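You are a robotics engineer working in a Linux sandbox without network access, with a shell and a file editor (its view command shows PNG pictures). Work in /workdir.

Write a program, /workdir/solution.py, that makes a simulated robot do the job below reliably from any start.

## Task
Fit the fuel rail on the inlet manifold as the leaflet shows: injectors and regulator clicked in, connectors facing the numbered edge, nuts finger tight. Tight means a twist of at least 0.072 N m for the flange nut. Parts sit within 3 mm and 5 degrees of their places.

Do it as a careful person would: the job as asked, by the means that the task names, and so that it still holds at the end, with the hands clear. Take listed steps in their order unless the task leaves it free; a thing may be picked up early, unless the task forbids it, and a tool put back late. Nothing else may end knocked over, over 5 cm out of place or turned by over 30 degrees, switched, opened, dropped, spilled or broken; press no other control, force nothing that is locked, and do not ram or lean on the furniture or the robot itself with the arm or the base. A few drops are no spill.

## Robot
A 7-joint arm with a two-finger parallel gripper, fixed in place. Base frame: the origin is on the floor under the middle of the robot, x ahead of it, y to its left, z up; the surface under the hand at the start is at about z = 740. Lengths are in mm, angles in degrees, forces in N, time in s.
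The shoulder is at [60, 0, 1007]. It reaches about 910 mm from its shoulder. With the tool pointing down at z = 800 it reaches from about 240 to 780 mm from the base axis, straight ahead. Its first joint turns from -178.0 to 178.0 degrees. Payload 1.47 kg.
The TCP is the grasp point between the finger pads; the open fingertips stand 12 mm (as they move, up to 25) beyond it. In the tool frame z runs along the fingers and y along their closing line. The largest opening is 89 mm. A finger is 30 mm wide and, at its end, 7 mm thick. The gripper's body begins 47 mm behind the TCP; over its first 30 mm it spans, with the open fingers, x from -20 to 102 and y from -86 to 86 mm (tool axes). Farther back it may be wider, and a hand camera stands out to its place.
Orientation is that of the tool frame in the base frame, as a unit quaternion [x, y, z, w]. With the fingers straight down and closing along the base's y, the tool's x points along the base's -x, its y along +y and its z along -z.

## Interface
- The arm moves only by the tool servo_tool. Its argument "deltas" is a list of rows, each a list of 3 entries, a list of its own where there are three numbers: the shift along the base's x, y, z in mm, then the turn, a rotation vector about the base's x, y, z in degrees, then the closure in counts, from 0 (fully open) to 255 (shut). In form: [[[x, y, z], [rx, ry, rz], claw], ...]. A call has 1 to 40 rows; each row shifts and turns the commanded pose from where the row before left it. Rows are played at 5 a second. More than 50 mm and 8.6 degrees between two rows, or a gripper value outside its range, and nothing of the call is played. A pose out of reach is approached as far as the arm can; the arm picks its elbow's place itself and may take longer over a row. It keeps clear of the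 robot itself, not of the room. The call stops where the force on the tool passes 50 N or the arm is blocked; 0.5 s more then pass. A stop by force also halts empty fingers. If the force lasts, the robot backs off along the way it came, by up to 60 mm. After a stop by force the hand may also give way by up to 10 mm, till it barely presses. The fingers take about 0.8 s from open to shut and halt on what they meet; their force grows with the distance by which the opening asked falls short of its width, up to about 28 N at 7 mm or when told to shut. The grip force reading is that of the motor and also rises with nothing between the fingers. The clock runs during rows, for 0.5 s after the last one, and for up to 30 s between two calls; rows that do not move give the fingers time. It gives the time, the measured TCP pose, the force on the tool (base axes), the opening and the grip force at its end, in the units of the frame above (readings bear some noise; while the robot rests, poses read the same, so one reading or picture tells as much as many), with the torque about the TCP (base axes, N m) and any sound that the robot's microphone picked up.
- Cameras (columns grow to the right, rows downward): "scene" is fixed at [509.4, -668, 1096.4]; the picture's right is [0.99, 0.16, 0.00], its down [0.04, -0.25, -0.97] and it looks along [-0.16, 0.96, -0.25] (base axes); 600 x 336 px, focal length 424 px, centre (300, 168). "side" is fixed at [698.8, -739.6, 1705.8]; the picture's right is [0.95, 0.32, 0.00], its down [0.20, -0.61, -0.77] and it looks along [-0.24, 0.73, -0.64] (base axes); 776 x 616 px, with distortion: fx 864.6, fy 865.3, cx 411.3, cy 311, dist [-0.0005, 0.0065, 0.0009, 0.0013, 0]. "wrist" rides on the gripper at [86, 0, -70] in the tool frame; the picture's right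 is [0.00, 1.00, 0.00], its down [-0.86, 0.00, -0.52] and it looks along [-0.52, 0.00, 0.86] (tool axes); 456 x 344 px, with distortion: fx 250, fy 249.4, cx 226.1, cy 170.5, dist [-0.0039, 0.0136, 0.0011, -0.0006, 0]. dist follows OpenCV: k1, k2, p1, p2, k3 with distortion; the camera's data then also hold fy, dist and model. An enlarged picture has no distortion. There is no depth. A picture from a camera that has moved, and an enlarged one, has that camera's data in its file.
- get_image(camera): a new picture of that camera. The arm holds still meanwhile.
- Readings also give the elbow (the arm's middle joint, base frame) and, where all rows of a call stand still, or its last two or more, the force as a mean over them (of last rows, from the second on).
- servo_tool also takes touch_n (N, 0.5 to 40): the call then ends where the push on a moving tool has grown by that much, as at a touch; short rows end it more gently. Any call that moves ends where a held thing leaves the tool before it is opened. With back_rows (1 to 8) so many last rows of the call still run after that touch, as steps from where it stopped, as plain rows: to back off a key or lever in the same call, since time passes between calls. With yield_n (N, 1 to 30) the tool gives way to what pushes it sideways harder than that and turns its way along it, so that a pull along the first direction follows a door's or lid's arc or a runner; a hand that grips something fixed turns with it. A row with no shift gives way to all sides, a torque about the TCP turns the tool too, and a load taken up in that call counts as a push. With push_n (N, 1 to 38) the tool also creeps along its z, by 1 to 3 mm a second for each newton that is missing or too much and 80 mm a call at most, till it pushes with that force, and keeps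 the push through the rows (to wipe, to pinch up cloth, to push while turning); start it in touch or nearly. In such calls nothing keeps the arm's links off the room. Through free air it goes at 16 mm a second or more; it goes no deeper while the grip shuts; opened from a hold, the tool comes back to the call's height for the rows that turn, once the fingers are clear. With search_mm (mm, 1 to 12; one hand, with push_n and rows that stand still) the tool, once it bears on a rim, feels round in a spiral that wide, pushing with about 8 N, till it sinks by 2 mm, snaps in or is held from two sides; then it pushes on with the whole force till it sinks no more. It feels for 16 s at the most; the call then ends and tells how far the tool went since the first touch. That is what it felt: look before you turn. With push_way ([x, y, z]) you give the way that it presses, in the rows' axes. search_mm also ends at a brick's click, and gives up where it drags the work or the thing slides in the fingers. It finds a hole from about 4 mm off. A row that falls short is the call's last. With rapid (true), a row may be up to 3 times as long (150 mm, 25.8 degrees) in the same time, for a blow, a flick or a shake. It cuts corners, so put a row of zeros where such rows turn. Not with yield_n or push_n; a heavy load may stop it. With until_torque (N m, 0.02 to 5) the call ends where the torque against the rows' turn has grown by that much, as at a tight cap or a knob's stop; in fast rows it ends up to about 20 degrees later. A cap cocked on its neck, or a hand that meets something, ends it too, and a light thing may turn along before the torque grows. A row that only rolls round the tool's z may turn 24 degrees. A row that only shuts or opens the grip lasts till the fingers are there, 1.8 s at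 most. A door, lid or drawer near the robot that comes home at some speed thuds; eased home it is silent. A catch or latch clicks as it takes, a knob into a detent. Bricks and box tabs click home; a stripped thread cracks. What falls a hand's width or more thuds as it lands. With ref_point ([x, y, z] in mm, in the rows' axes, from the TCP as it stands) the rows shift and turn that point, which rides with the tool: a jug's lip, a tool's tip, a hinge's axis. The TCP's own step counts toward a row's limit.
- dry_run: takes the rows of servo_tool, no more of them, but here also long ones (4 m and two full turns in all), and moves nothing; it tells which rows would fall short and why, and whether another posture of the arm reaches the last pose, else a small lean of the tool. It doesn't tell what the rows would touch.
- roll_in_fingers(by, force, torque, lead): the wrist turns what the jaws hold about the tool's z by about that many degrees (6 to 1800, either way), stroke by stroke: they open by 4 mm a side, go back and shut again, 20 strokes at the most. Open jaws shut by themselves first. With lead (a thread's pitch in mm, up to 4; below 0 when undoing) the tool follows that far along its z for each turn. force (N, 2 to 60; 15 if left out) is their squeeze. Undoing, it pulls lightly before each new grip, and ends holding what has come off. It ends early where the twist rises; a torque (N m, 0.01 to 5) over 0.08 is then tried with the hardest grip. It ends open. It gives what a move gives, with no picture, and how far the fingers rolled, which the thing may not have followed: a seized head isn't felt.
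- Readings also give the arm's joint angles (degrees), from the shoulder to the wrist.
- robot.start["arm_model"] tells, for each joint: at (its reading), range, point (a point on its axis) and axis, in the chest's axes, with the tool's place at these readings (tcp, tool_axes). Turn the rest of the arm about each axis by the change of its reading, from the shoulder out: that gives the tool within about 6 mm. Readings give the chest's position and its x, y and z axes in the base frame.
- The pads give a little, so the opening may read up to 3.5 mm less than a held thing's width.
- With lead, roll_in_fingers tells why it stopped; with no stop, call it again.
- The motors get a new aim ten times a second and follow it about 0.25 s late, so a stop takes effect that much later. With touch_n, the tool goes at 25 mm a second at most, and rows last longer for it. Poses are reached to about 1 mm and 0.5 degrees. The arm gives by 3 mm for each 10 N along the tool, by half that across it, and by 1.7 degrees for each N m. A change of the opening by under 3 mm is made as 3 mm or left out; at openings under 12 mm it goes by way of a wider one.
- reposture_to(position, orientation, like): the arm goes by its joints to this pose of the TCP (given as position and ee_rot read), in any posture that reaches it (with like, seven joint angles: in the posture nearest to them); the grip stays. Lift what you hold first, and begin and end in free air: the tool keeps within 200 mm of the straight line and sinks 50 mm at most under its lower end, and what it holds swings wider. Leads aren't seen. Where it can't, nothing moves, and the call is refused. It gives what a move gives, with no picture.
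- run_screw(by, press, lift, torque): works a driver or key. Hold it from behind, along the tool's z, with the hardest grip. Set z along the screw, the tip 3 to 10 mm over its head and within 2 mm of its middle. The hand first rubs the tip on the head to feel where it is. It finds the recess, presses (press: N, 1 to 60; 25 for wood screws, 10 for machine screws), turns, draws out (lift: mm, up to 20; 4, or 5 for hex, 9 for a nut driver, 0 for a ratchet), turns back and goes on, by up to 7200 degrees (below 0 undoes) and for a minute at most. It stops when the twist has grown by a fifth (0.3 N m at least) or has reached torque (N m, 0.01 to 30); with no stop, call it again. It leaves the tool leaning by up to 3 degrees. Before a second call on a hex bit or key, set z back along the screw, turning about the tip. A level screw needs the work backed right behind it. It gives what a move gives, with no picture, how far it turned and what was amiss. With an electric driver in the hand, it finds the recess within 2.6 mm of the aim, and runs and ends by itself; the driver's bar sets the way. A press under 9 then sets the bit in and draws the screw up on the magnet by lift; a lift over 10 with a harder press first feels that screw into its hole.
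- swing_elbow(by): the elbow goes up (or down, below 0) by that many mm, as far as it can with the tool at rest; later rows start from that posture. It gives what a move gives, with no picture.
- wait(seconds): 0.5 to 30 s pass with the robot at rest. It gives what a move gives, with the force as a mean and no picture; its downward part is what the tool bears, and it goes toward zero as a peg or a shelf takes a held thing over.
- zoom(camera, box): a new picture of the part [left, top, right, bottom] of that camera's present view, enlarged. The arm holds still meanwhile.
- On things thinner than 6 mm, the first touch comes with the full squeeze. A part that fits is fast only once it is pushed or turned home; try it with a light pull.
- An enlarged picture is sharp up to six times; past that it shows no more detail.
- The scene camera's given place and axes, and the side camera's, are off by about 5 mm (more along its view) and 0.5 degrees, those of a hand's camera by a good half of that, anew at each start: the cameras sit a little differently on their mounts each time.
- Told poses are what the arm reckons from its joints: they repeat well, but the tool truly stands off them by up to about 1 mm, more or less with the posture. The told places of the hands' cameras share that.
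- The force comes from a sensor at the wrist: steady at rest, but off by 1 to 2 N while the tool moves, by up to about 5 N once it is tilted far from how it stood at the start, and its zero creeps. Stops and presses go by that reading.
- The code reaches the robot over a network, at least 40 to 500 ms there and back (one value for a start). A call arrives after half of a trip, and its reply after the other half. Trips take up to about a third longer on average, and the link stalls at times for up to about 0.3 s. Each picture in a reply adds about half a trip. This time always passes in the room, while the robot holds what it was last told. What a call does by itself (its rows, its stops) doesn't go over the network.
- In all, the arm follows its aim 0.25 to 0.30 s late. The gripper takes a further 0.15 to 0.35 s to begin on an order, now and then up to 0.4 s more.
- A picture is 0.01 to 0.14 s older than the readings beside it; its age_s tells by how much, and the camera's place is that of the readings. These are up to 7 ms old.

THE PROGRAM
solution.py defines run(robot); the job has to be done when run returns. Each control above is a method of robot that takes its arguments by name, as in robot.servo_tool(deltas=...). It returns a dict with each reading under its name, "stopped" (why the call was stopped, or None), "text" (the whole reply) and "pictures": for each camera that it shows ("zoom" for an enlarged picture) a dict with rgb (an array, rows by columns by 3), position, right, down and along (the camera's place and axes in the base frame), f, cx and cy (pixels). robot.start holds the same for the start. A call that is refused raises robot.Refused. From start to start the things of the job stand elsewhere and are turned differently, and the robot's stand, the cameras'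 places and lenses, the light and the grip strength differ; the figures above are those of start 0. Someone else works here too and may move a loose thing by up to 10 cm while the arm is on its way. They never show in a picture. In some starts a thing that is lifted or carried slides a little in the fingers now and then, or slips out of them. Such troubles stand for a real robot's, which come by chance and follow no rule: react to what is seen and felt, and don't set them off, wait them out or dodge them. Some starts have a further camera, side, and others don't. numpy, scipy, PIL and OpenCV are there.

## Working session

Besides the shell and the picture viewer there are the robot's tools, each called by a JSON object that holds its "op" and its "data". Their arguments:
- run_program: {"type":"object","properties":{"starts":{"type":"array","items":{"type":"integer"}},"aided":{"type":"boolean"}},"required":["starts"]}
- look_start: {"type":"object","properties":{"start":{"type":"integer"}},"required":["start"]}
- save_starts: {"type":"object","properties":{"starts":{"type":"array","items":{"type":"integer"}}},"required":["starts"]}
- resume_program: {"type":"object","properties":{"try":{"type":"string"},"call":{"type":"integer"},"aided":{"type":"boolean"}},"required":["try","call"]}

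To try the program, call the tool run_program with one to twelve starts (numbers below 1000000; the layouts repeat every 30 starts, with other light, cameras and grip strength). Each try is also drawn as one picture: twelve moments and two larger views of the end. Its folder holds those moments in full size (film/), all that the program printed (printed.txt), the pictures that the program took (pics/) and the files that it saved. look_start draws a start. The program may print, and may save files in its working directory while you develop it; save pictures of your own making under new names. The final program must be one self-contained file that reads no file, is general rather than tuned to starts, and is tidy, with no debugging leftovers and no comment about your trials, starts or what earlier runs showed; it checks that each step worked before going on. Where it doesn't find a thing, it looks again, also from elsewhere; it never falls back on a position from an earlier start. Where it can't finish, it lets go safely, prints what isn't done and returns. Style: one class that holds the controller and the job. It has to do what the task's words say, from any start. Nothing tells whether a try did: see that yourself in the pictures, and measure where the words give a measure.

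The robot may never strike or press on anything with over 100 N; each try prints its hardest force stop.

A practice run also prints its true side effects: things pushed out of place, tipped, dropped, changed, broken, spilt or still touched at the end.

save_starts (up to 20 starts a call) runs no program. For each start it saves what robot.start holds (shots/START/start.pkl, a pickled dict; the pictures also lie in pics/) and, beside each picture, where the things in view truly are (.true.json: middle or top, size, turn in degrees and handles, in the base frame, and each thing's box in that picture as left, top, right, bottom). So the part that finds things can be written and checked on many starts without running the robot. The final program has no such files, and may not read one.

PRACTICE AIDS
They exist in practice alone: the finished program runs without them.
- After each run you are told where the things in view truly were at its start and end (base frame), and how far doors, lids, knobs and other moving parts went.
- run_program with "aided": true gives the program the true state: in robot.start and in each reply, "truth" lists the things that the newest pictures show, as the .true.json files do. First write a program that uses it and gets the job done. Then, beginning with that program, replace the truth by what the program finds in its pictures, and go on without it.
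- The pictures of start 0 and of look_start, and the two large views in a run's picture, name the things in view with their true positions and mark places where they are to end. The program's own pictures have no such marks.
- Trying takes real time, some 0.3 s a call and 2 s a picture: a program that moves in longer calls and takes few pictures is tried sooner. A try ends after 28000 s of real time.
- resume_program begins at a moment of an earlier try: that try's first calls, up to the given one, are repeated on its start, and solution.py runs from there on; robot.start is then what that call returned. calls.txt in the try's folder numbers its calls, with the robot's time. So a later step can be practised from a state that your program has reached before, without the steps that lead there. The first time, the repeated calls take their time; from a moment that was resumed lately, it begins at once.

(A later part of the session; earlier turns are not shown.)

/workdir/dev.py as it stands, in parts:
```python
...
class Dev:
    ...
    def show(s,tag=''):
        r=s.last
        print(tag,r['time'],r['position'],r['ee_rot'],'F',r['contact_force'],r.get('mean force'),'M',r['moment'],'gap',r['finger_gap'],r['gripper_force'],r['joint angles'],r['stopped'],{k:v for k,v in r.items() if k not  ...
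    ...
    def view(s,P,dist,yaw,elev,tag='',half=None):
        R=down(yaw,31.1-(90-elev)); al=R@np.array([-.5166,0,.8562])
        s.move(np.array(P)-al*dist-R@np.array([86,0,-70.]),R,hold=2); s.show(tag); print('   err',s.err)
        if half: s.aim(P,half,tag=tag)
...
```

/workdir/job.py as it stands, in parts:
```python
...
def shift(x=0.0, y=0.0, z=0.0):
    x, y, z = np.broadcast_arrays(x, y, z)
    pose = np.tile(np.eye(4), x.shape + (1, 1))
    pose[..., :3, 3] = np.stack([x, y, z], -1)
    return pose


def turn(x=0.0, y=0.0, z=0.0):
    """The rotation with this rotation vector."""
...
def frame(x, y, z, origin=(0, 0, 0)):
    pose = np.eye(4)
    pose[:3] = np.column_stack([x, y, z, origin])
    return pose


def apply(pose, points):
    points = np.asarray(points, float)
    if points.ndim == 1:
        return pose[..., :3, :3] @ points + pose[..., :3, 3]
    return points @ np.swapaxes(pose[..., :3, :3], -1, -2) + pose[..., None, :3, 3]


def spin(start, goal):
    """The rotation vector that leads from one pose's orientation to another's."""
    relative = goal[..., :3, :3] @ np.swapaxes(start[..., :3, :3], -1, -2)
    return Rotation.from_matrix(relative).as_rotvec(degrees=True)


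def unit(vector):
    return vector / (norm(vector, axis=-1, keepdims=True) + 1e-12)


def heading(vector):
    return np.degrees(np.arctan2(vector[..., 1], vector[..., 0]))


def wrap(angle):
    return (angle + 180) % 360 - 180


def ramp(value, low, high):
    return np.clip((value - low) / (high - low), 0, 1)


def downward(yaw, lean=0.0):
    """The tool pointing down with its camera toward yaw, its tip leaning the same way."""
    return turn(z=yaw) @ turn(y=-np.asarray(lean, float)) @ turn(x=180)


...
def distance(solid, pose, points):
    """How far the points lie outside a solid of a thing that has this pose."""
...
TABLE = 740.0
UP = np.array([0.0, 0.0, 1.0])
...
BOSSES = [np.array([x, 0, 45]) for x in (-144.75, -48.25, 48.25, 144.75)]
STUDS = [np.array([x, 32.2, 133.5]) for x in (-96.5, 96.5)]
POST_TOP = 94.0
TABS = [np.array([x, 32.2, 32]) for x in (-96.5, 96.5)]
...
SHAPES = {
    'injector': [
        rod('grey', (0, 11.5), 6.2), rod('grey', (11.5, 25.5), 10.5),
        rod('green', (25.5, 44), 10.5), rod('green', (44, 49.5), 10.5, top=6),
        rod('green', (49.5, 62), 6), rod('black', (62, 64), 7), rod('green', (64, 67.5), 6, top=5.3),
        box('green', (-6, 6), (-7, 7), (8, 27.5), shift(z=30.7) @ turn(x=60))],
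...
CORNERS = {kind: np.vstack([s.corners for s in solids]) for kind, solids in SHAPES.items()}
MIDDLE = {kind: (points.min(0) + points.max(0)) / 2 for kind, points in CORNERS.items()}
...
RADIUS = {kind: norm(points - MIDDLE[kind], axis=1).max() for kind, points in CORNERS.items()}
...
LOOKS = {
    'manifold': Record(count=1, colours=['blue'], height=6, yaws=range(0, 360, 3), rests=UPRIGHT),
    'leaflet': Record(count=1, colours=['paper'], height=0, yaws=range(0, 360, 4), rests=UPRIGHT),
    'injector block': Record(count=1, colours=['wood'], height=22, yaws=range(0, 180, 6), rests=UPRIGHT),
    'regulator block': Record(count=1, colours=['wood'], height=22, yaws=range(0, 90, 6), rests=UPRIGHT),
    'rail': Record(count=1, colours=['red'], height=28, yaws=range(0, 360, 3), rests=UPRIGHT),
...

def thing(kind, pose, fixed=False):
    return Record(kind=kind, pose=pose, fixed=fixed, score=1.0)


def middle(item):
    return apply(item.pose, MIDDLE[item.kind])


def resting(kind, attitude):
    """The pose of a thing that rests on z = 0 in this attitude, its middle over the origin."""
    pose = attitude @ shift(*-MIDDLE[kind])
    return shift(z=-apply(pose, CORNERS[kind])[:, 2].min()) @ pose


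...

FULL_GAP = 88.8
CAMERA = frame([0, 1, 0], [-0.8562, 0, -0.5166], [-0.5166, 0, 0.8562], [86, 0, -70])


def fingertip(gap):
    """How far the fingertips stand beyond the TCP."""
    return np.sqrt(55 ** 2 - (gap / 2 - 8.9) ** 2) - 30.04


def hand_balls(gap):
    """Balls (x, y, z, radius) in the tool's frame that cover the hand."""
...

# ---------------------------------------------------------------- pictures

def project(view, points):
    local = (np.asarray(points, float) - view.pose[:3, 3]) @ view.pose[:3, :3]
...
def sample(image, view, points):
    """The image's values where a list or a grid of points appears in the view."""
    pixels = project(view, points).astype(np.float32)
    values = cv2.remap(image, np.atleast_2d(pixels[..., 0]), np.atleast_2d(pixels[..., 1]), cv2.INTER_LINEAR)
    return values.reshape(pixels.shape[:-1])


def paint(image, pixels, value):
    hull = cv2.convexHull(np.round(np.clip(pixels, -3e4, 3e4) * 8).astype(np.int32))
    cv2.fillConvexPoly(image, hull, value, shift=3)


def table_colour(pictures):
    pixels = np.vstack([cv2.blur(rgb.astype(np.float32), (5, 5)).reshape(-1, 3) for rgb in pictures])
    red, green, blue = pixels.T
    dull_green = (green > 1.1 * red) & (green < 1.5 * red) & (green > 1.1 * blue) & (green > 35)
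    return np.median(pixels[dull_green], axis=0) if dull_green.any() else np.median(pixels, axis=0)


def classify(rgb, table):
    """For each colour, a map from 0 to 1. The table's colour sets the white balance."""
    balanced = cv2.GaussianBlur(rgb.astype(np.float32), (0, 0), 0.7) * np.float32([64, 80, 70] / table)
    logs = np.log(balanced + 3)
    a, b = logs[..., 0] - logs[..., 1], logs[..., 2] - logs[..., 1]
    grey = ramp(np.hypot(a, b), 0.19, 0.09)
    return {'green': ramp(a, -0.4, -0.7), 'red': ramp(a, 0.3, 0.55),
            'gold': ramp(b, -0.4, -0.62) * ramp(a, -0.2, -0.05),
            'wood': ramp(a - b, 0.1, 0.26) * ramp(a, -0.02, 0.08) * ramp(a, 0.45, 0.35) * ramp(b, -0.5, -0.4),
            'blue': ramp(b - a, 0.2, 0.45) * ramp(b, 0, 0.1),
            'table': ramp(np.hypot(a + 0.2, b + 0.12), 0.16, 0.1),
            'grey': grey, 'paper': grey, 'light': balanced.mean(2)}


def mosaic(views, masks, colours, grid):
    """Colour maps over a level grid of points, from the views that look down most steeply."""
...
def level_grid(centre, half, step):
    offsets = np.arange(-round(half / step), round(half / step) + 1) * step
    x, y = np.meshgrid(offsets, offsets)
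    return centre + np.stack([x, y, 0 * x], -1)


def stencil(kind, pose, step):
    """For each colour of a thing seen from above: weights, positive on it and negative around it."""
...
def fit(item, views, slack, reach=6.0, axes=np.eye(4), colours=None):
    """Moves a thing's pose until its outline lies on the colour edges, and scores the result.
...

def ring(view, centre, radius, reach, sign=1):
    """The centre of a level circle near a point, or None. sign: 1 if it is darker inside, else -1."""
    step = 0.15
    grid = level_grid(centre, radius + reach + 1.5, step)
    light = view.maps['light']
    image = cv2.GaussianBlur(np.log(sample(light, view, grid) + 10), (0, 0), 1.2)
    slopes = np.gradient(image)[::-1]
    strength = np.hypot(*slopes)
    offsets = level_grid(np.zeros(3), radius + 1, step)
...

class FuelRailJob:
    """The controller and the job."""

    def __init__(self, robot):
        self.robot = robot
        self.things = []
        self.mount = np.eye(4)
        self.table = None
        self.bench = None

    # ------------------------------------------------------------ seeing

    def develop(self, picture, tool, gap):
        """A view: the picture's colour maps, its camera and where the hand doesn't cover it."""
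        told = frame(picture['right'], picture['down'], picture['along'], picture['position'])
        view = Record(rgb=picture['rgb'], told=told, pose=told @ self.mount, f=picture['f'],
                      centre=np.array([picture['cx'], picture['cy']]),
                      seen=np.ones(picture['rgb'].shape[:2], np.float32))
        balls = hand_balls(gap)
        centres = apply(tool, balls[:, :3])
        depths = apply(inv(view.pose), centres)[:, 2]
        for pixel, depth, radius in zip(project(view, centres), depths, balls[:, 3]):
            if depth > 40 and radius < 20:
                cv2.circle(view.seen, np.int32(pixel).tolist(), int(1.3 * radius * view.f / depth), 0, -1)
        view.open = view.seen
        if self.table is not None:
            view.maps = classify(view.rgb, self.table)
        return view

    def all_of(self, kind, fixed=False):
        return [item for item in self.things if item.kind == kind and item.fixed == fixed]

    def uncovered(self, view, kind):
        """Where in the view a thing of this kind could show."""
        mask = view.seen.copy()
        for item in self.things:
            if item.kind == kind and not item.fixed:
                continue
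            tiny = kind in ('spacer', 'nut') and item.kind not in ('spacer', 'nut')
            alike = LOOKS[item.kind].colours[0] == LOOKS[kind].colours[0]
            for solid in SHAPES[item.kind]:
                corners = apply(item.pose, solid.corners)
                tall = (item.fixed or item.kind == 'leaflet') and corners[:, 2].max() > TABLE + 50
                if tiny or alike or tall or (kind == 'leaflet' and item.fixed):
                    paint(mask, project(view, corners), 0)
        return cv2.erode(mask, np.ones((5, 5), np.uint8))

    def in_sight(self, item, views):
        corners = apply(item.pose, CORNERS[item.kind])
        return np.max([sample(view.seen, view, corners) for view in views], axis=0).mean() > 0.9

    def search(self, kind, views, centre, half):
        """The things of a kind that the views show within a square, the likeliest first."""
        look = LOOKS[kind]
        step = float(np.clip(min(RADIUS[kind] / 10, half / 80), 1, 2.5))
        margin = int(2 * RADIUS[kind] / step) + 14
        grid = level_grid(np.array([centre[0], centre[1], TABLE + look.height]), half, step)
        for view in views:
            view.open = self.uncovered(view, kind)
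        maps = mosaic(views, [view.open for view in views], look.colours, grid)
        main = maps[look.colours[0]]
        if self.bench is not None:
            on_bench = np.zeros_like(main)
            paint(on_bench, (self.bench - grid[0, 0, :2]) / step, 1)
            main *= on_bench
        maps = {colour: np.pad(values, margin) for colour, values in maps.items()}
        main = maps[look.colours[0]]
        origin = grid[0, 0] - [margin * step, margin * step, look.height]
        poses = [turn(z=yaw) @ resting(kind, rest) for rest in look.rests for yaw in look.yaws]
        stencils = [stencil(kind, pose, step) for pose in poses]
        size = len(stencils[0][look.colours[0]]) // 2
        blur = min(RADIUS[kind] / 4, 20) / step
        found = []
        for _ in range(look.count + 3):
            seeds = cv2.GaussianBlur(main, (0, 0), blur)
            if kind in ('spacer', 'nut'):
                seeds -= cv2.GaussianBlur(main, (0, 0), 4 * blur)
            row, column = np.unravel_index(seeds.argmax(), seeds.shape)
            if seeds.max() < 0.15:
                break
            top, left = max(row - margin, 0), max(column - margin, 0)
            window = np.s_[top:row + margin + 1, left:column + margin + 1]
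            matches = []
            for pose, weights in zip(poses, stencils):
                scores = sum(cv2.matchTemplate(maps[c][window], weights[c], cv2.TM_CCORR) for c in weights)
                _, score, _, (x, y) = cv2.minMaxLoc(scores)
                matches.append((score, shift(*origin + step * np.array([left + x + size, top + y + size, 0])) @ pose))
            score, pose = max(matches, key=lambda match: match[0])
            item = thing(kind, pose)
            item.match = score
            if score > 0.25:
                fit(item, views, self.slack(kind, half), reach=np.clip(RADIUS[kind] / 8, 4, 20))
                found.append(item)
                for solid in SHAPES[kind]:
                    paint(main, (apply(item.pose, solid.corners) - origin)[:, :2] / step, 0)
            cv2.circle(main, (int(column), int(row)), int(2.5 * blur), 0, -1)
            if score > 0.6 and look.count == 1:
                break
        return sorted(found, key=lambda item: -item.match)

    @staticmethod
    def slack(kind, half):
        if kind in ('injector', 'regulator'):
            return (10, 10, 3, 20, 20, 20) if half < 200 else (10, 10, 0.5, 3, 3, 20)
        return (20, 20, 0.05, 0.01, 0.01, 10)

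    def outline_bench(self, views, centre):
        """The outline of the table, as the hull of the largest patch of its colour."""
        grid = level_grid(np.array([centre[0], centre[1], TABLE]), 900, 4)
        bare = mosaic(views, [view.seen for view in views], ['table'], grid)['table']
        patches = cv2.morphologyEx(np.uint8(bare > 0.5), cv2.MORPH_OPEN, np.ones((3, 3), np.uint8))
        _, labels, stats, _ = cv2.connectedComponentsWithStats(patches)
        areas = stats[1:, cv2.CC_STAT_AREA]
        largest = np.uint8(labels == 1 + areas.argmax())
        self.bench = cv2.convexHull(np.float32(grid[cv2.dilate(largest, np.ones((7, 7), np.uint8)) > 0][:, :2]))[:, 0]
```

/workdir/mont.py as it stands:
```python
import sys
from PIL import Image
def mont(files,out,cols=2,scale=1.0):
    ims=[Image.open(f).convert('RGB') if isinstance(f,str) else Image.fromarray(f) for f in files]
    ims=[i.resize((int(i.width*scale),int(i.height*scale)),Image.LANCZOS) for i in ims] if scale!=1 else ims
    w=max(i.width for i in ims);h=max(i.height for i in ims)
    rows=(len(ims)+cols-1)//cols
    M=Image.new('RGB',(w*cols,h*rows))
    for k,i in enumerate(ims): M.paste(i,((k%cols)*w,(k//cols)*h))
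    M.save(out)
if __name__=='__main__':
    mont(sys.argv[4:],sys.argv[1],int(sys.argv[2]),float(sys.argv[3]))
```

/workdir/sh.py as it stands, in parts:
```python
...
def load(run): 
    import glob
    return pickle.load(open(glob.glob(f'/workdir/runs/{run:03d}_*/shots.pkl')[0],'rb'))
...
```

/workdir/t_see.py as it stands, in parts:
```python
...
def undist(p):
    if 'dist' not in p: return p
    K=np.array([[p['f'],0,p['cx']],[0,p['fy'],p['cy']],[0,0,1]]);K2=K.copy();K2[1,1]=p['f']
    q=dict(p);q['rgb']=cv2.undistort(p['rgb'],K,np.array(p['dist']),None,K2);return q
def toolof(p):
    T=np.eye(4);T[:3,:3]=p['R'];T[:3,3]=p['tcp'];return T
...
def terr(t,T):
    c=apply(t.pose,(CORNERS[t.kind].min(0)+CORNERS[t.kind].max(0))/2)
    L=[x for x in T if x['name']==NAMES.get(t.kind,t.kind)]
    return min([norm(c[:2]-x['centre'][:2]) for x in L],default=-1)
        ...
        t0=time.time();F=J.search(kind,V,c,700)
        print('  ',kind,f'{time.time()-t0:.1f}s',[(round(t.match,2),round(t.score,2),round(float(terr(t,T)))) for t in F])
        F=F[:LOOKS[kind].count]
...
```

View /workdir/v/a.png

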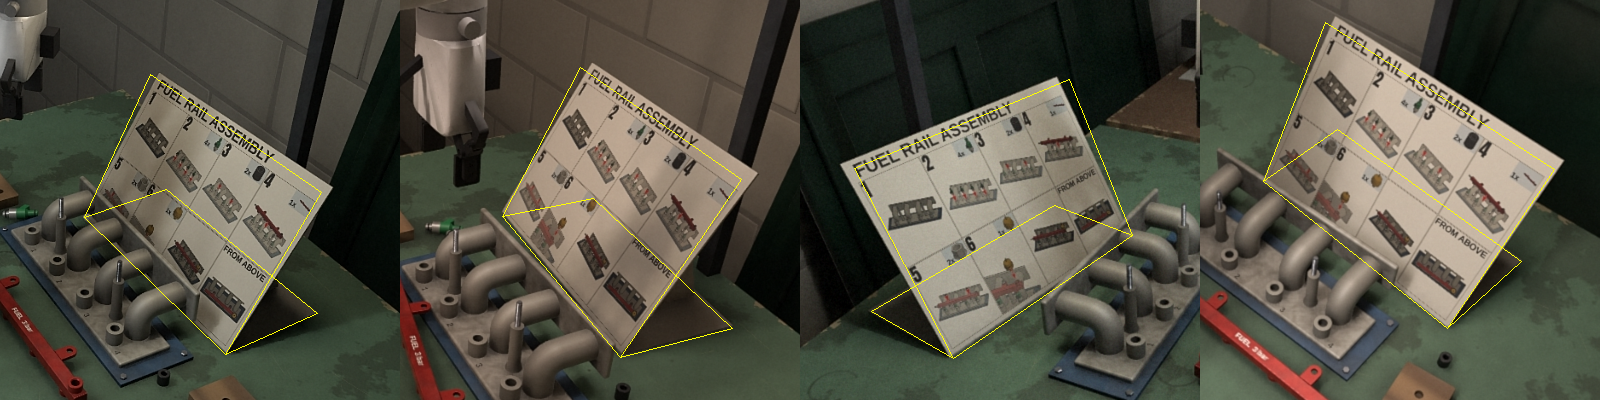

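```bash
cd /workdir && cat > t_cls.py <<'E'
from t_see import *
def cls(v):
    m=v.maps;o=np.zeros(v.rgb.shape,np.float32)
    for k,c in dict(table=(0,70,0),green=(0,255,0),red=(255,0,0),gold=(255,220,0),wood=(170,90,30),blue=(0,60,255),grey=(190,190,190)).items(): o+=m[k][...,None]*np.float32(c)
    o*=(.35+.65*v.seen)[...,None]
    return np.clip(o,0,255).astype(np.uint8)
if __name__=='__main__':
  ims=[]
  for s in (0,2,5):
    S=pickle.load(open(f'runs/009_start{s}/shots.pkl','rb'))[::2]
    J=FuelRailJob(None);J.table=table_colour([p['rgb'] for p in S]);print(J.table)
    V=[J.develop(undist(p),toolof(p),p['gap']) for p in S]
    ims+=[cls(v) for v in V[::-1]]
    J.outline_bench(V,S[1]['tcp']);print(J.bench.min(0),J.bench.max(0))
  mont(ims,'v/a.png',3,1)
E
python3 t_cls.py
```

```text
[55.36 67.08 54.32]
[-166.3 -260. ] [981.7 872. ]
[67.8  83.4  65.68]
[-104.2 -262.3] [979.8 857.7]
[ 92.36 106.44  80.8 ]
[ 282.1 -464.5] [938.1 383.5]
```

View /workdir/v/a.png

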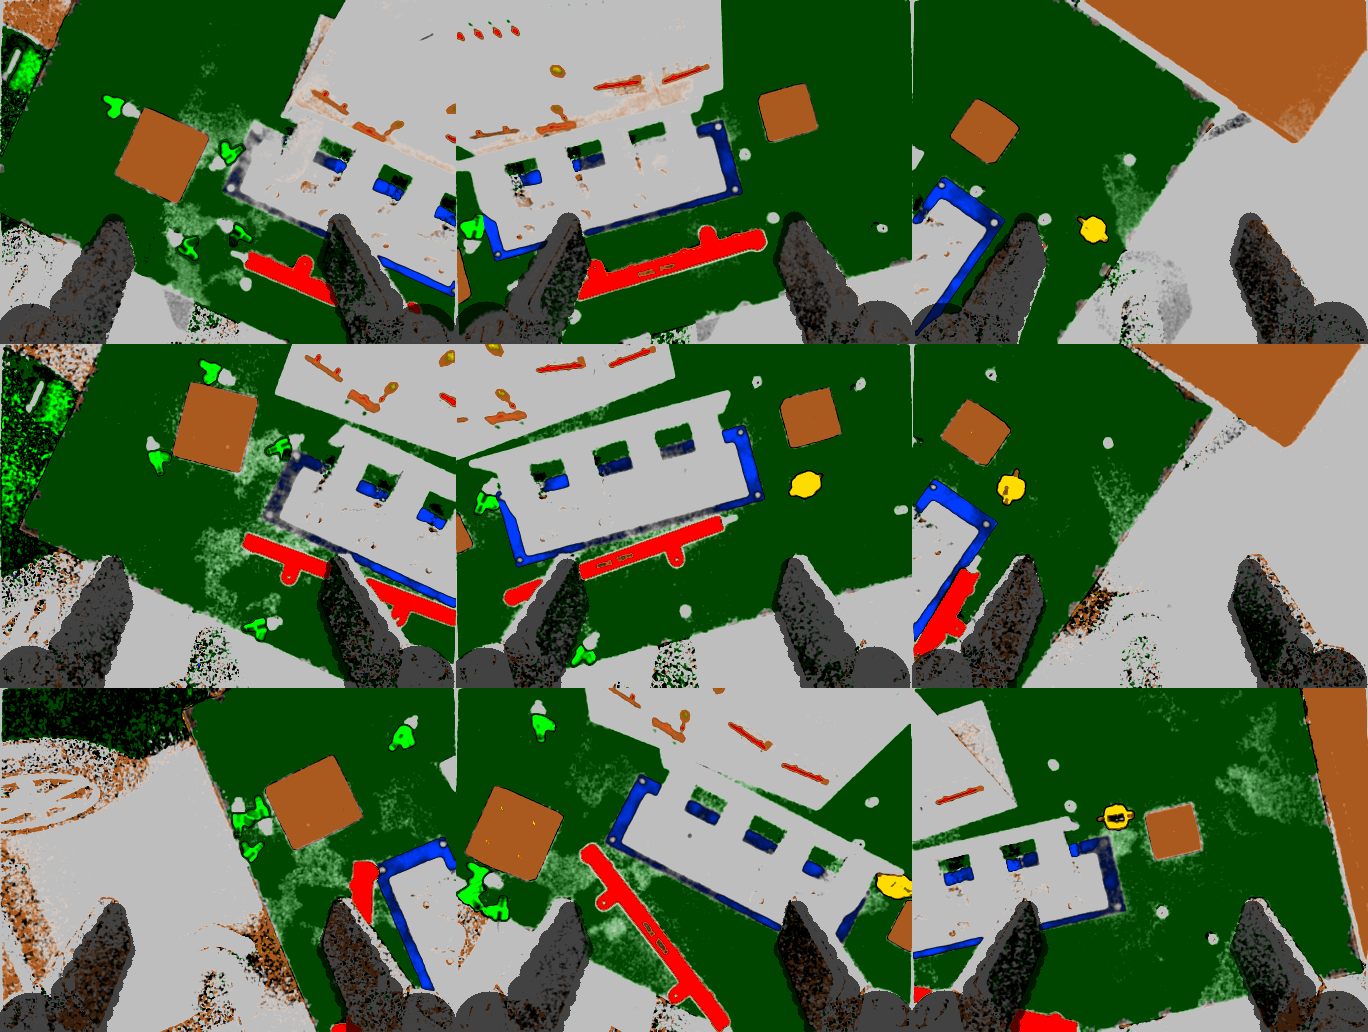

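```bash
cd /workdir && python3 - <<'E'
import re
s=open('job.py').read()
s=s.replace("'green': ramp(a, -0.4, -0.7),","'green': np.maximum(ramp(a, -0.35, -0.65), ramp(a, -0.25, -0.35) * ramp(balanced[..., 1] - balanced[..., 0], 28, 44)),\n           ")
s=s.replace("'blue': ramp(b - a, 0.2, 0.45) * ramp(b, 0, 0.1)","'blue': ramp(b - a, 0.08, 0.24) * ramp(b, 0, 0.06)")
s=s.replace("int(1.3 * radius * view.f / depth)","int((radius + 5) * view.f / depth)")
open('job.py','w').write(s)
E
cat > /tmp/d.py <<'E'
import sys;sys.path.insert(0,'/workdir')
from t_see import *
S=pickle.load(open(f'runs/009_start0/shots.pkl','rb'))[::2]
J=FuelRailJob(None);J.table=table_colour([p['rgb'] for p in S])
V=[J.develop(undist(p),toolof(p),p['gap']) for p in S]
g=level_grid(np.array([*S[1]['tcp'][:2],746]),700,2.5)
m=mosaic(V,[v.seen for v in V],['blue'],g)['blue'];print(m.max(),m.dtype,m.sum())
w=stencil('manifold',resting('manifold',np.eye(4)),2.5)['blue'];print(w.shape,w.dtype,w.max(),w.min(),(w>0).sum())
print(RADIUS,MIDDLE)
print(max(cv2.matchTemplate(m,stencil('manifold',turn(z=y)@resting('manifold',np.eye(4)),2.5)['blue'],cv2.TM_CCORR).max() for y in range(0,360,3)))
print(J.search('manifold',V,S[1]['tcp'],700))
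E
python3 /tmp/d.py
```

```text
1.0 float32 2870.7278
(207, 207) float32 0.00030358226 -0.00023255814 3294
{'injector': np.float64(34.31475630104343), 'regulator': np.float64(31.34920254169155), 'spacer': np.float64(13.793114224133722), 'nut': np.float64(9.604165762834375), 'rail': np.float64(201.05036682383846), 'injector block': np.float64(85.60957890329796), 'regulator block': np.float64(57.62811813689564), 'leaflet': np.float64(266.0278362687474), 'manifold': np.float64(245.23368956976526)} {'injector': array([ 0.  ,  0.  , 33.75]), 'regulator': array([ 0.  ,  0.  , 30.75]), 'spacer': array([ 0.,  0., 10.]), 'nut': array([0., 0., 5.]), 'rail': array([-15.5,   0. ,  22. ]), 'injector block': array([ 0.,  0., 11.]), 'regulator block': array([ 0.,  0., 11.]), 'leaflet': array([  0.        ,  96.5       , 131.75188678]), 'manifold': array([ 0.  , 47.  , 66.75])}
0.5487169
[namespace(kind='manifold', pose=array([[ 7.04841132e-01,  7.09365194e-01, -7.10922590e-06,
         4.01215742e+02],
       [-7.09365194e-01,  7.04841132e-01,  1.17140239e-05,
         3.30728735e+02],
       [ 1.33203957e-05, -3.21348848e-06,  1.00000000e+00,
         7.40016012e+02],
       [ 0.00000000e+00,  0.00000000e+00,  0.00000000e+00,
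         1.00000000e+00]]), fixed=False, score=0.6706283688545227, match=0.5487043857574463)]
```

```bash
cd /workdir && python3 t_see.py "[0,1,5]"
```

```text
start 0
   manifold 0.7s [(0.55, 0.67, -1)]
   leaflet 0.9s [(0.53, 0.04, 12)]
   injector block 0.2s [(0.91, 0.85, 1)]
   regulator block 0.1s [(0.78, 0.79, 3)]
   rail 0.4s [(0.75, 0.82, 2)]
   regulator 0.2s [(0.76, 0.59, 7)]
   injector 0.7s [(0.82, 0.69, 1), (0.81, 0.78, 2), (0.74, 0.51, 3), (0.67, 0.51, 6), (0.55, 0.24, 162), (0.28, 0.21, 156)]
   spacer 0.6s [(0.73, 0.57, 2), (0.69, 0.52, 2), (0.69, 0.69, 408), (0.49, -0.05, 415), (0.47, 0.5, 432)]
   nut 1.1s [(0.63, 0.44, 330), (0.58, 0.29, 116), (0.43, 0.02, 327), (0.39, 0.79, 4), (0.32, 0.47, 583)]
start 1
   manifold 0.5s [(0.61, 0.69, -1)]
   leaflet 0.8s [(0.56, 0.67, 7)]
   injector block 0.1s [(0.92, 0.83, 1)]
   regulator block 0.2s [(0.71, 0.75, 4)]
   rail 0.4s [(0.8, 0.83, 1)]
   regulator 0.2s [(0.75, 0.55, 8)]
   injector 0.9s [(0.8, 0.52, 7), (0.78, 0.68, 2), (0.76, 0.59, 1), (0.72, 0.68, 2), (0.43, 0.27, 248), (0.36, 0.07, 215), (0.28, 0.19, 215)]
   spacer 0.7s [(0.82, 0.8, 4), (0.8, 0.62, 153), (0.78, 0.62, 287), (0.77, 0.61, 8), (0.41, 0.15, 390)]
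   nut 1.2s [(0.72, 0.7, 5), (0.71, 0.78, 5), (0.67, 0.61, 373), (0.66, 0.63, 155), (0.37, 0.35, 910)]
start 5
   manifold 0.5s [(0.56, 0.7, -1)]
   leaflet 0.8s [(0.43, 0.02, 162)]
   injector block 0.2s [(0.43, 0.24, 729)]
   regulator block 0.2s [(0.31, 0.07, 303), (0.28, 0.06, 288), (0.27, 0.07, 327)]
   rail 0.4s [(0.65, 0.87, 4)]
   regulator 0.2s [(0.54, 0.67, 7)]
   injector 0.2s []
   spacer 0.6s [(0.79, 0.74, 240), (0.77, 0.52, 320), (0.72, 0.67, 6), (0.7, 0.75, 2), (0.44, 0.43, 258)]
   nut 1.1s [(0.73, 0.77, 334), (0.7, 0.82, 7), (0.59, 0.61, 9), (0.37, 0.22, 479), (0.34, 0.34, 486)]
```

```bash
cd /workdir && python3 - <<'E'
s=open('job.py').read()
s=s.replace("""            'table': ramp(np.hypot(a + 0.2, b + 0.12), 0.16, 0.1),""","""            'table': ramp(np.hypot(a + 0.2, b + 0.12), 0.16, 0.1) * ramp(balanced[..., 1], 25, 35),""")
s=s.replace("""        areas = stats[1:, cv2.CC_STAT_AREA]
        largest = np.uint8(labels == 1 + areas.argmax())
        self.bench = cv2.convexHull(np.float32(grid[cv2.dilate(largest, np.ones((7, 7), np.uint8)) > 0][:, :2]))[:, 0]
""","""        large = np.uint8((stats[labels, cv2.CC_STAT_AREA] > 600) & (labels > 0))
        self.bench = cv2.convexHull(np.float32(grid[cv2.dilate(large, np.ones((7, 7), np.uint8)) > 0][:, :2]))[:, 0]
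""").replace("as the hull of the largest patch of its colour","as the hull of the large patches of its colour")
s=s.replace("""            seeds = cv2.GaussianBlur(main, (0, 0), blur)
            if kind in ('spacer', 'nut'):
                seeds -= cv2.GaussianBlur(main, (0, 0), 4 * blur)
""","""            seeds = cv2.GaussianBlur(main, (0, 0), blur) - cv2.blur(main, (int(10 * blur) | 1,) * 2)
""")
s=s.replace("""                found.append(item)
""","""                item.shade = shade(item, views)
                found.append(item)
""")
s=s.replace('''def ring(view''','''def shade(item, views):
    """How bright the top of a nut or a spacer is, against the table around it."""
    spokes = turn(z=np.arange(0, 360, 15))[:, :3, 0]
    top, around = middle(item) + 5.5 * spokes, item.pose[:3, 3] + 19 * spokes
    return np.median([sample(view.maps['light'], view, top).mean() / np.median(sample(view.maps['light'], view, around))
                      for view in views if sample(view.open, view, top).mean() > 0.5] or [1])


def ring(view''')
open('job.py','w').write(s)
s=open('t_see.py').read()
s=s.replace("round(float(terr(t,T))))","round(float(terr(t,T))))+((round(float(t.shade),2),) if kind in ('nut','spacer') else ())")
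open('t_see.py','w').write(s)
E
python3 t_see.py "[0,5,6]" 2>&1 | grep -v Warn
```

```text
start 0
   manifold 0.6s [(0.55, 0.67, -1)]
   leaflet 0.8s [(0.53, 0.04, 12)]
   injector block 0.2s [(0.91, 0.85, 1), (0.47, 0.12, 697)]
   regulator block 0.1s [(0.78, 0.79, 3)]
   rail 0.4s [(0.75, 0.82, 2)]
   regulator 0.2s [(0.76, 0.59, 7)]
   injector 0.7s [(0.82, 0.69, 1), (0.81, 0.78, 2), (0.74, 0.51, 3), (0.67, 0.51, 6), (0.53, 0.39, 166), (0.42, 0.32, 168)]
   spacer 0.5s [(0.73, 0.57, 2, 0.42), (0.69, 0.52, 2, 0.42), (0.69, 0.69, 408, 1.28), (0.47, 0.5, 432, 0.91), (0.41, 0.86, 124, 1.0)]
   nut 0.9s [(0.51, 0.48, 377, 0.57), (0.47, 0.37, 118, 0.65), (0.47, 0.53, 131, 0.99), (0.39, 0.79, 4, 1.0), (0.32, 0.47, 583, 0.75)]
start 5
   manifold 0.4s [(0.68, 0.7, -1)]
   leaflet 0.7s [(0.51, 0.64, 5)]
   injector block 0.2s [(0.82, 0.89, 8), (0.43, 0.24, 729)]
   regulator block 0.1s [(0.91, 0.81, 5)]
   rail 0.4s [(0.78, 0.87, 4)]
   regulator 0.2s [(0.54, 0.67, 7)]
   injector 0.7s [(0.84, 0.81, 8), (0.77, 0.63, 7), (0.75, 0.44, 5)]
   spacer 0.6s [(0.78, 0.65, 244, 1.83), (0.75, 0.51, 320, 1.19), (0.72, 0.67, 6, 0.52), (0.43, 0.13, 668, 0.7), (0.39, 0.03, 690, 0.82)]
   nut 1.0s [(0.52, 0.02, 658, 0.89), (0.51, 0.18, 632, 1.62), (0.51, 0.18, 411, 0.74), (0.46, 0.02, 698, 1.11), (0.42, 0.0, 679, 0.96)]
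start 6
   manifold 0.5s [(0.66, 0.55, -1)]
   leaflet 0.8s [(0.43, 0.68, 7)]
   injector block 0.2s [(0.85, 0.72, 2), (0.46, 0.13, 656)]
   regulator block 0.1s [(0.88, 0.62, 2)]
   rail 0.4s [(0.79, 0.77, 5)]
   regulator 0.2s [(0.74, 0.53, 0)]
   injector 0.5s [(0.82, 0.54, 4), (0.78, 0.56, 4), (0.78, 0.58, 3), (0.61, 0.48, 1)]
   spacer 0.5s [(0.83, 0.86, 92, 1.7), (0.78, 0.7, 148, 1.25), (0.71, 0.65, 9, 0.59), (0.52, 0.25, 400, 1.27), (0.43, 0.14, 413, 0.83)]
   nut 0.8s [(0.67, 0.67, 5, 1.43), (0.51, 0.51, 403, 0.95), (0.49, 0.3, 409, 0.87), (0.42, 0.38, 821, 1.17), (0.26, 0.0, 364, 1.0)]
```

View /workdir/v/a.png

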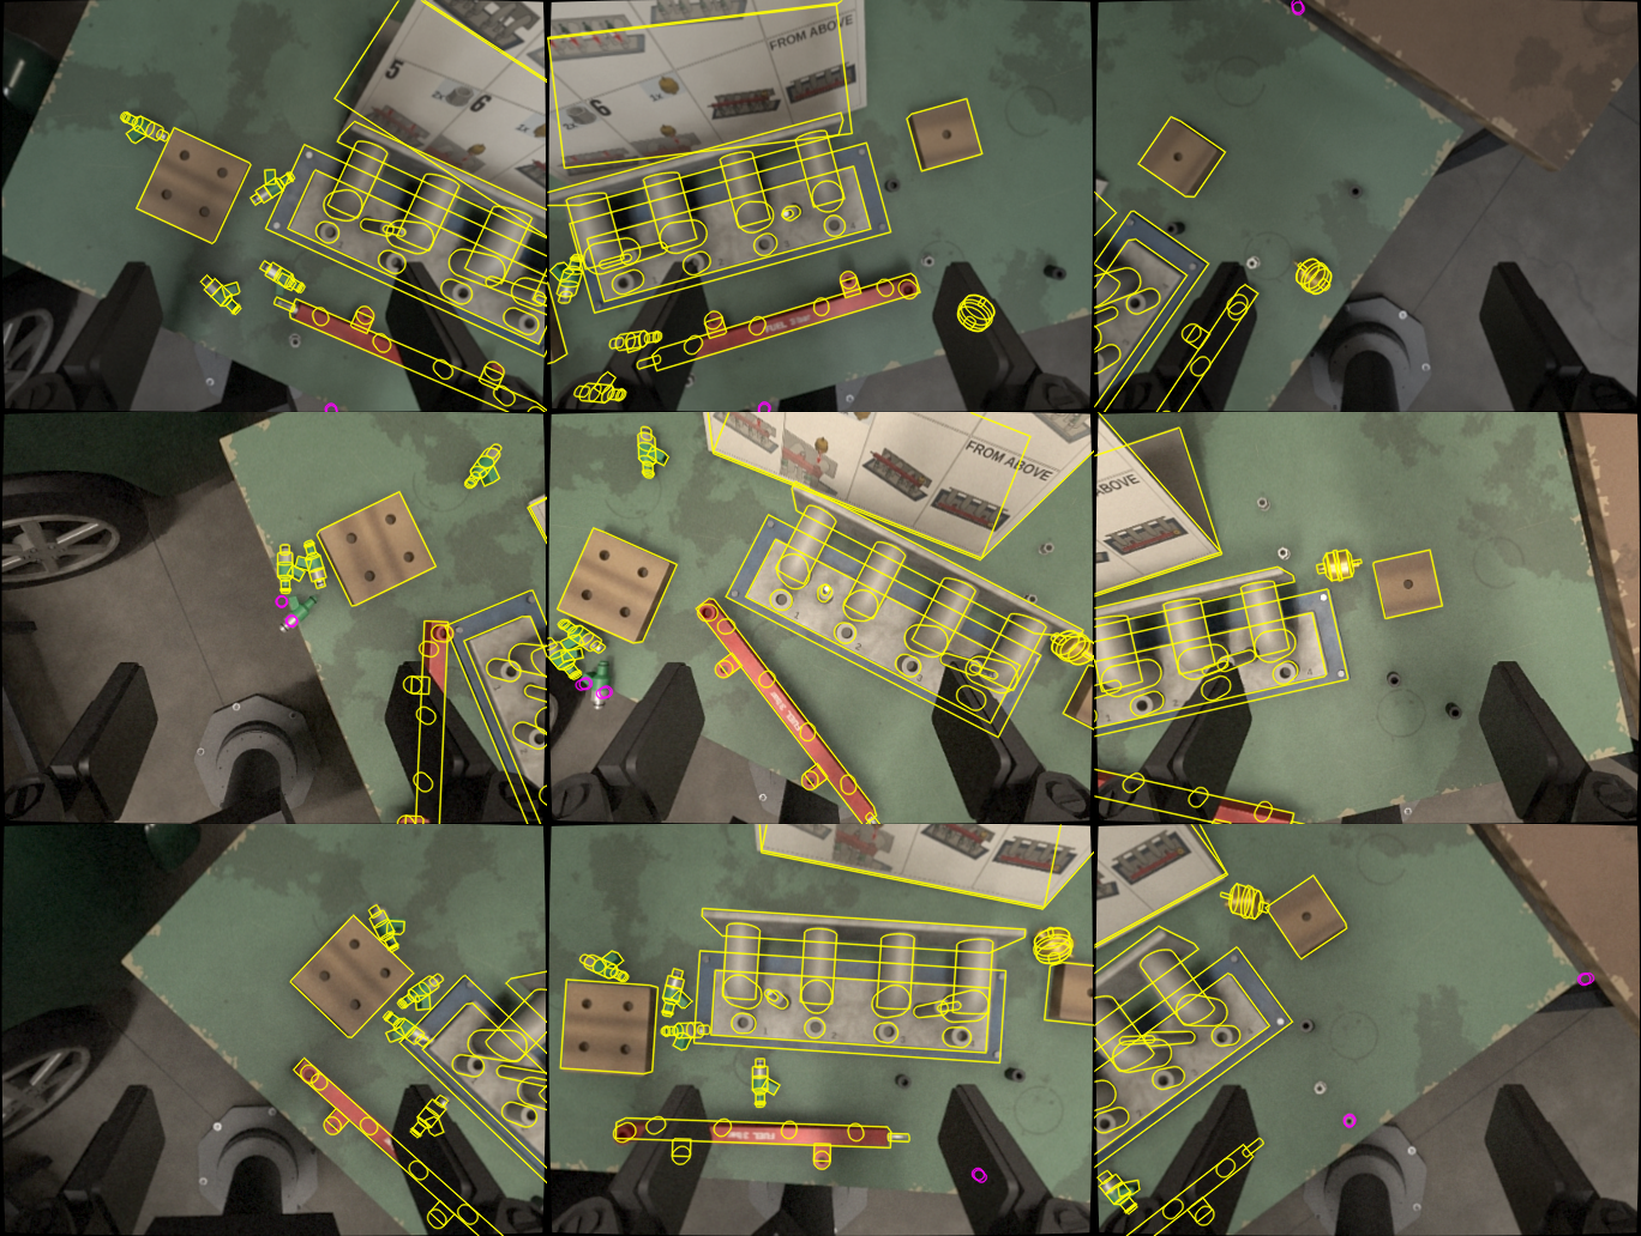

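```bash
cd /workdir && python3 - <<'E'
s=open('job.py').read()
s=s.replace("'grey': grey, 'paper': grey,","'grey': grey, 'paper': ramp(a, -0.14, -0.06) * ramp(balanced.mean(2), 62, 82),\n           ")
head=s[:s.index("class FuelRailJob")]
head=head.replace('''

def thing(kind''','''
# Where the fingers can pinch each kind: a point and the closing directions in its own frame,
# its width there, and what it costs to choose that pinch.
AROUND = turn(z=np.arange(0, 360, 15))[:, :3, 0]
X, Y, Z = np.eye(3)
PINCHES = {
    'injector': [((0, -8.4, 38.5), [Y, -Y], 37.8, 0), ((0, 0, 38), [X, -X], 21, 0),
                 ((0, 0, 20), AROUND, 21, 6), ((0, 0, 33.75), [Z, -Z], 67.5, 8), ((0, 0, 54), AROUND, 12, 14)],
    'regulator': [((0, 0, 28.3), AROUND, 42, 0), ((0, 0, 30.75), [Z, -Z], 61.5, 14)],
    'spacer': [((0, 0, 13), AROUND, 19, 0)],
    'nut': [((0, 0, 7), AROUND, 13.8, 0)],
    'rail': [((x, 0, 22), [Y, -Y], 22, abs(x) / 6) for x in (0, -20, 20, -45, 45)]}
HOLES = {'injector block': ([(4 + x, y, 22) for x in (-30, 30) for y in (-29, 29)], 7.5),
         'regulator block': ([(0, 0, 22)], 6.7)}


def thing(kind''')
head=head.replace('''

# ---------------------------------------------------------------- pictures''','''

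def part_balls(kind):
    """Balls (x, y, z, radius) in a part's frame that cover it."""
    balls = []
    for solid in SHAPES[kind]:
        half = solid.half[[0, 0, 1]] if solid.round else solid.half
        longest = half.argmax()
        radius = np.sort(half)[1]
        for along in np.linspace(-1, 1, int(half[longest] / radius) * 2 - 1) * (half[longest] - radius):
            balls.append([*apply(solid.pose, np.eye(3)[longest] * along), radius + 2])
    return np.array(balls)


# ---------------------------------------------------------------- pictures''')
body='''class FuelRailJob:
    """The controller and the job. A step that goes wrong raises RuntimeError and is tried again."""

    def __init__(self, robot):
        self.robot = robot
        self.arm = {key: np.array(value, float) for key, value in robot.start['arm_model'].items()}
        self.chest = np.array(robot.start['chest position'])
        self.shoulder = self.chest + self.arm['point'][0]
        self.lens = robot.start['pictures']['wrist']
        self.mount = np.eye(4)
        self.table = self.bench = self.manifold = self.held = None
        self.things, self.mirages, self.heard = [], [], []
        self.claw = 0
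        self.note(robot.start)

    # ------------------------------------------------------------ the arm and its room

    def note(self, reply):
        self.reply = reply
        self.tool = shift(*reply['position'])
        self.tool[:3, :3] = Rotation.from_quat(reply['ee_rot']).as_matrix()
        self.gap = reply['finger_gap']
        if reply.get('heard'):
            self.heard.append(str(reply['heard']))
        return reply['stopped']

    def bearing(self, point):
        return heading(point - self.shoulder)

    def polar(self, bearing, radius, height):
        """The shift to a point given around the arm's first joint."""
        angle = np.radians(bearing)
        return shift(self.shoulder[0] + radius * np.cos(angle), self.shoulder[1] + radius * np.sin(angle), height)

    def forward(self, joints):
        """Tool poses, joint points and joint axes for rows of joint angles."""
        link = np.tile(shift(*self.chest), (len(joints), 1, 1))
        points, axes = [], []
        for angles, point, axis in zip((joints - self.arm['at']).T, self.arm['point'], unit(self.arm['axis'])):
            points.append(apply(link, point))
            axes.append(link[:, :3, :3] @ axis)
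            link = link @ shift(*point) @ turn(*np.outer(axis, angles)) @ shift(*-point)
        return link @ frame(*self.arm['tool_axes'], self.arm['tcp']), np.stack(points, 1), np.stack(axes, 1)

    def solve(self, poses):
        """Joint angles with the elbow up, and how strained they are (infinite out of reach)."""
        joints = np.tile([0.0, 20, 0, 105, 0, 60, 0], (len(poses), 1))
        joints[:, 0] = self.bearing(poses[:, :3, 3])
        yaws = heading(np.stack([poses[:, 0, 0] - poses[:, 1, 1], poses[:, 1, 0] + poses[:, 0, 1]], -1))
        joints[:, 6] = wrap(joints[:, 0] - yaws)
        for step in range(24):
            tools, points, axes = self.forward(joints)
            error = np.hstack([(poses - tools)[:, :3, 3] / 300, np.radians(spin(tools, poses))])
            columns = np.concatenate([np.cross(axes, tools[:, None, :3, 3] - points) / 300, axes], 2)
            jacobian = np.swapaxes(columns, 1, 2)
            change = np.zeros_like(joints)
            change[:, 2] = -0.4 * np.radians(joints[:, 2]) * (step < 17)
            wanted = error[..., None] - jacobian @ change[..., None]
            change += (columns @ np.linalg.solve(jacobian @ columns + 1e-3 * np.eye(6), wanted))[..., 0]
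            joints += np.degrees(change / np.maximum(1, abs(change).max(1, keepdims=True) / 0.35))
        joints[:, 6] = wrap(joints[:, 6])
        elbow, roll, wrist, twist = joints[:, 3], abs(joints[:, 4]), joints[:, 5], abs(joints[:, 6])
        strain = 6 * (ramp(elbow, 135, 160) + ramp(elbow, 35, 15) + ramp(wrist, 45, 20) + ramp(roll, 60, 120))
        strain += 4 * ramp(twist, 130, 165) + twist / 90
        fine = (norm(error, axis=1) < 0.004) & (15 < elbow) & (elbow < 160) & (20 < wrist) & (wrist < 150)
        return joints, np.where(fine & (roll < 120) & (twist < 165), strain, np.inf)

    def room(self, points, radii, things):
        """How far each ball stays from the things, up to 30 mm."""
        flat, radii = points.reshape(-1, 3), np.broadcast_to(radii, points.shape[:-1]).ravel()
        room = np.full(len(flat), 30.0)
        for item in things:
            corners = apply(item.pose, CORNERS[item.kind])
            excess = np.maximum(corners.min(0) - flat, flat - corners.max(0)).max(1)
            near = np.flatnonzero(excess < radii + 30)
            for solid in SHAPES[item.kind] if len(near) else ():
                room[near] = np.minimum(room[near], distance(solid, item.pose, flat[near]) - radii[near])
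        return room.reshape(points.shape[:-1])

    def others(self, item):
        return [other for other in self.things if other is not item]

    def clearance(self, poses, gap, things, laden=False):
        """The room left around the hand, and if laden around what it holds, at each pose."""
        balls = hand_balls(gap)
        if laden and self.held:
            load = part_balls(self.held.kind)
            balls = np.vstack([balls, np.column_stack([apply(self.held.grip, load[:, :3]), load[:, 3]])])
        points = apply(poses, balls[:, :3])
        above = points[..., 2] - balls[:, 3] - TABLE + np.where(balls[:, 3] < 6, 8, 0)
        return np.minimum(self.room(points, balls[:, 3], things), above).min(1)

    def arm_clearance(self, joints):
        _, points, _ = self.forward(joints)
        centres = np.swapaxes(np.linspace(points[:, 3], points[:, 4], 6), 0, 1)
        return np.minimum(self.room(centres, 65, self.things), centres[..., 2] - 65 - TABLE).min(1)

    def rate(self, poses, gap, things, costs=0.0, most=40, laden=False):
        """What each pose costs for tight room and strain. The cheapest are judged, the rest cost infinity."""
        room = self.clearance(poses, gap, things, laden)
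        costs = np.where(room > 0.5, costs + 12 * ramp(room, 6, 0.5) + 2 * ramp(room, 20, 6), np.inf)
        order = np.argsort(costs)[:np.isfinite(costs).sum()]
        rated = np.full(len(poses), np.inf)
        for first in range(0, len(order), 100):
            batch = order[first:first + 100]
            joints, strain = self.solve(poses[batch])
            rated[batch] = np.where(self.arm_clearance(joints) > 10, costs[batch] + strain, np.inf)
            if np.isfinite(rated).sum() >= most:
                break
        return rated

    # ------------------------------------------------------------ moving

    def play(self, rows, **options):
        """Plays rows of (shift, turn) and tells why they stopped, if they did."""
        for first in range(0, len(rows), 40):
            deltas = [[np.float64(move).tolist(), np.float64(twist).tolist(), self.claw]
                      for move, twist in rows[first:first + 40]]
            stopped = self.note(self.robot.servo_tool(deltas=deltas, **options))
            if stopped:
                return stopped
        return None

    def follow(self, path, step=40.0, **options):
        rows, here = [], self.tool
        for goal in path:
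            move, twist = (goal - here)[:3, 3], spin(here, goal)
            count = int(max(norm(move) / step, norm(twist) / 8)) + 1
            rows += [(move / count, twist / count)] * count
            here = goal
        return self.play(rows + STILL, **options)

    def set_gap(self, gap):
        self.claw = int(np.clip(round(255 * (1 - gap / FULL_GAP)), 0, 255))
        self.play(STILL)

    def lower(self, depth, force, step=1.0):
        """Goes down until a touch of this force, and tells whether there was one."""
        count = int(np.ceil(abs(depth) / step))
        return self.play([(-UP * depth / count, 0 * UP)] * count + STILL, touch_n=force) is not None

    def rise(self, height):
        self.follow([shift(z=height) @ self.tool], step=15)

    def route(self, goal):
        """The shortest clear path to a pose, by way of raised poses where they are needed."""
        ends = []
        for end in (self.tool, goal):
            bearing = self.bearing(end[:3, 3])
            yaw = bearing - np.clip(self.solve(end[None])[0][0, 6], -120, 120)
            ends.append([end] + [shift(z=rise) @ end for rise in (25, 50, 90, 140, 200, 270)]
                        + [self.polar(bearing, 420, z) @ downward(yaw) for z in (920, 1000, 1090)])
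        stops = np.array(ends[0] + ends[1])
        joints, strain = self.solve(stops)
        start, finish = 0, len(ends[0])
        strain[[start, finish]] = 0
        gap = max(self.gap, self.held.width if self.held else 0)
        end_room = self.clearance(stops[[start, finish]], gap, self.things, True) - 2
        legs = {}

        def leg(a, b):
            if (a, b) not in legs:
                straight = norm(stops[a, :2, 3] - stops[b, :2, 3]) < 1 and norm(spin(stops[a], stops[b])) < 1
                count = int(max(abs(joints[a] - joints[b]).max() / 3, norm((stops[a] - stops[b])[:3, 3]) / 15)) + 2
                angles = np.linspace(joints[a], joints[b], count)
                path = self.forward(angles)[0]
                path[:, 2, 3] = np.linspace(stops[a, 2, 3], stops[b, 2, 3], count)
                path[-1] = stops[b]
                needed = np.full(count, 22.0)
                for end, room in zip((start, finish), end_room):
                    away = norm((path - stops[end])[:, :2, 3], axis=1) + abs(spin(path, stops[end])).max(1)
                    needed = np.minimum(needed, room + away / 6)
                clear = (self.clearance(path, gap, self.things, True) >= needed).all()
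                clear = clear and self.arm_clearance(angles).min() > 5
                legs[a, b] = None if not clear else path[-1:] if straight else path[::-2][::-1]
            return legs[a, b]

        usable = np.flatnonzero(np.isfinite(strain))
        chains = [(start, a, b, finish) for a in usable[usable < finish] for b in usable[usable >= finish]]
        for chain in sorted(chains, key=lambda c: norm(np.diff(stops[list(c), :3, 3], axis=0), axis=1).sum()):
            steps = [(a, b) for a, b in zip(chain, chain[1:]) if a != b]
            if all(leg(a, b) is not None for a, b in steps):
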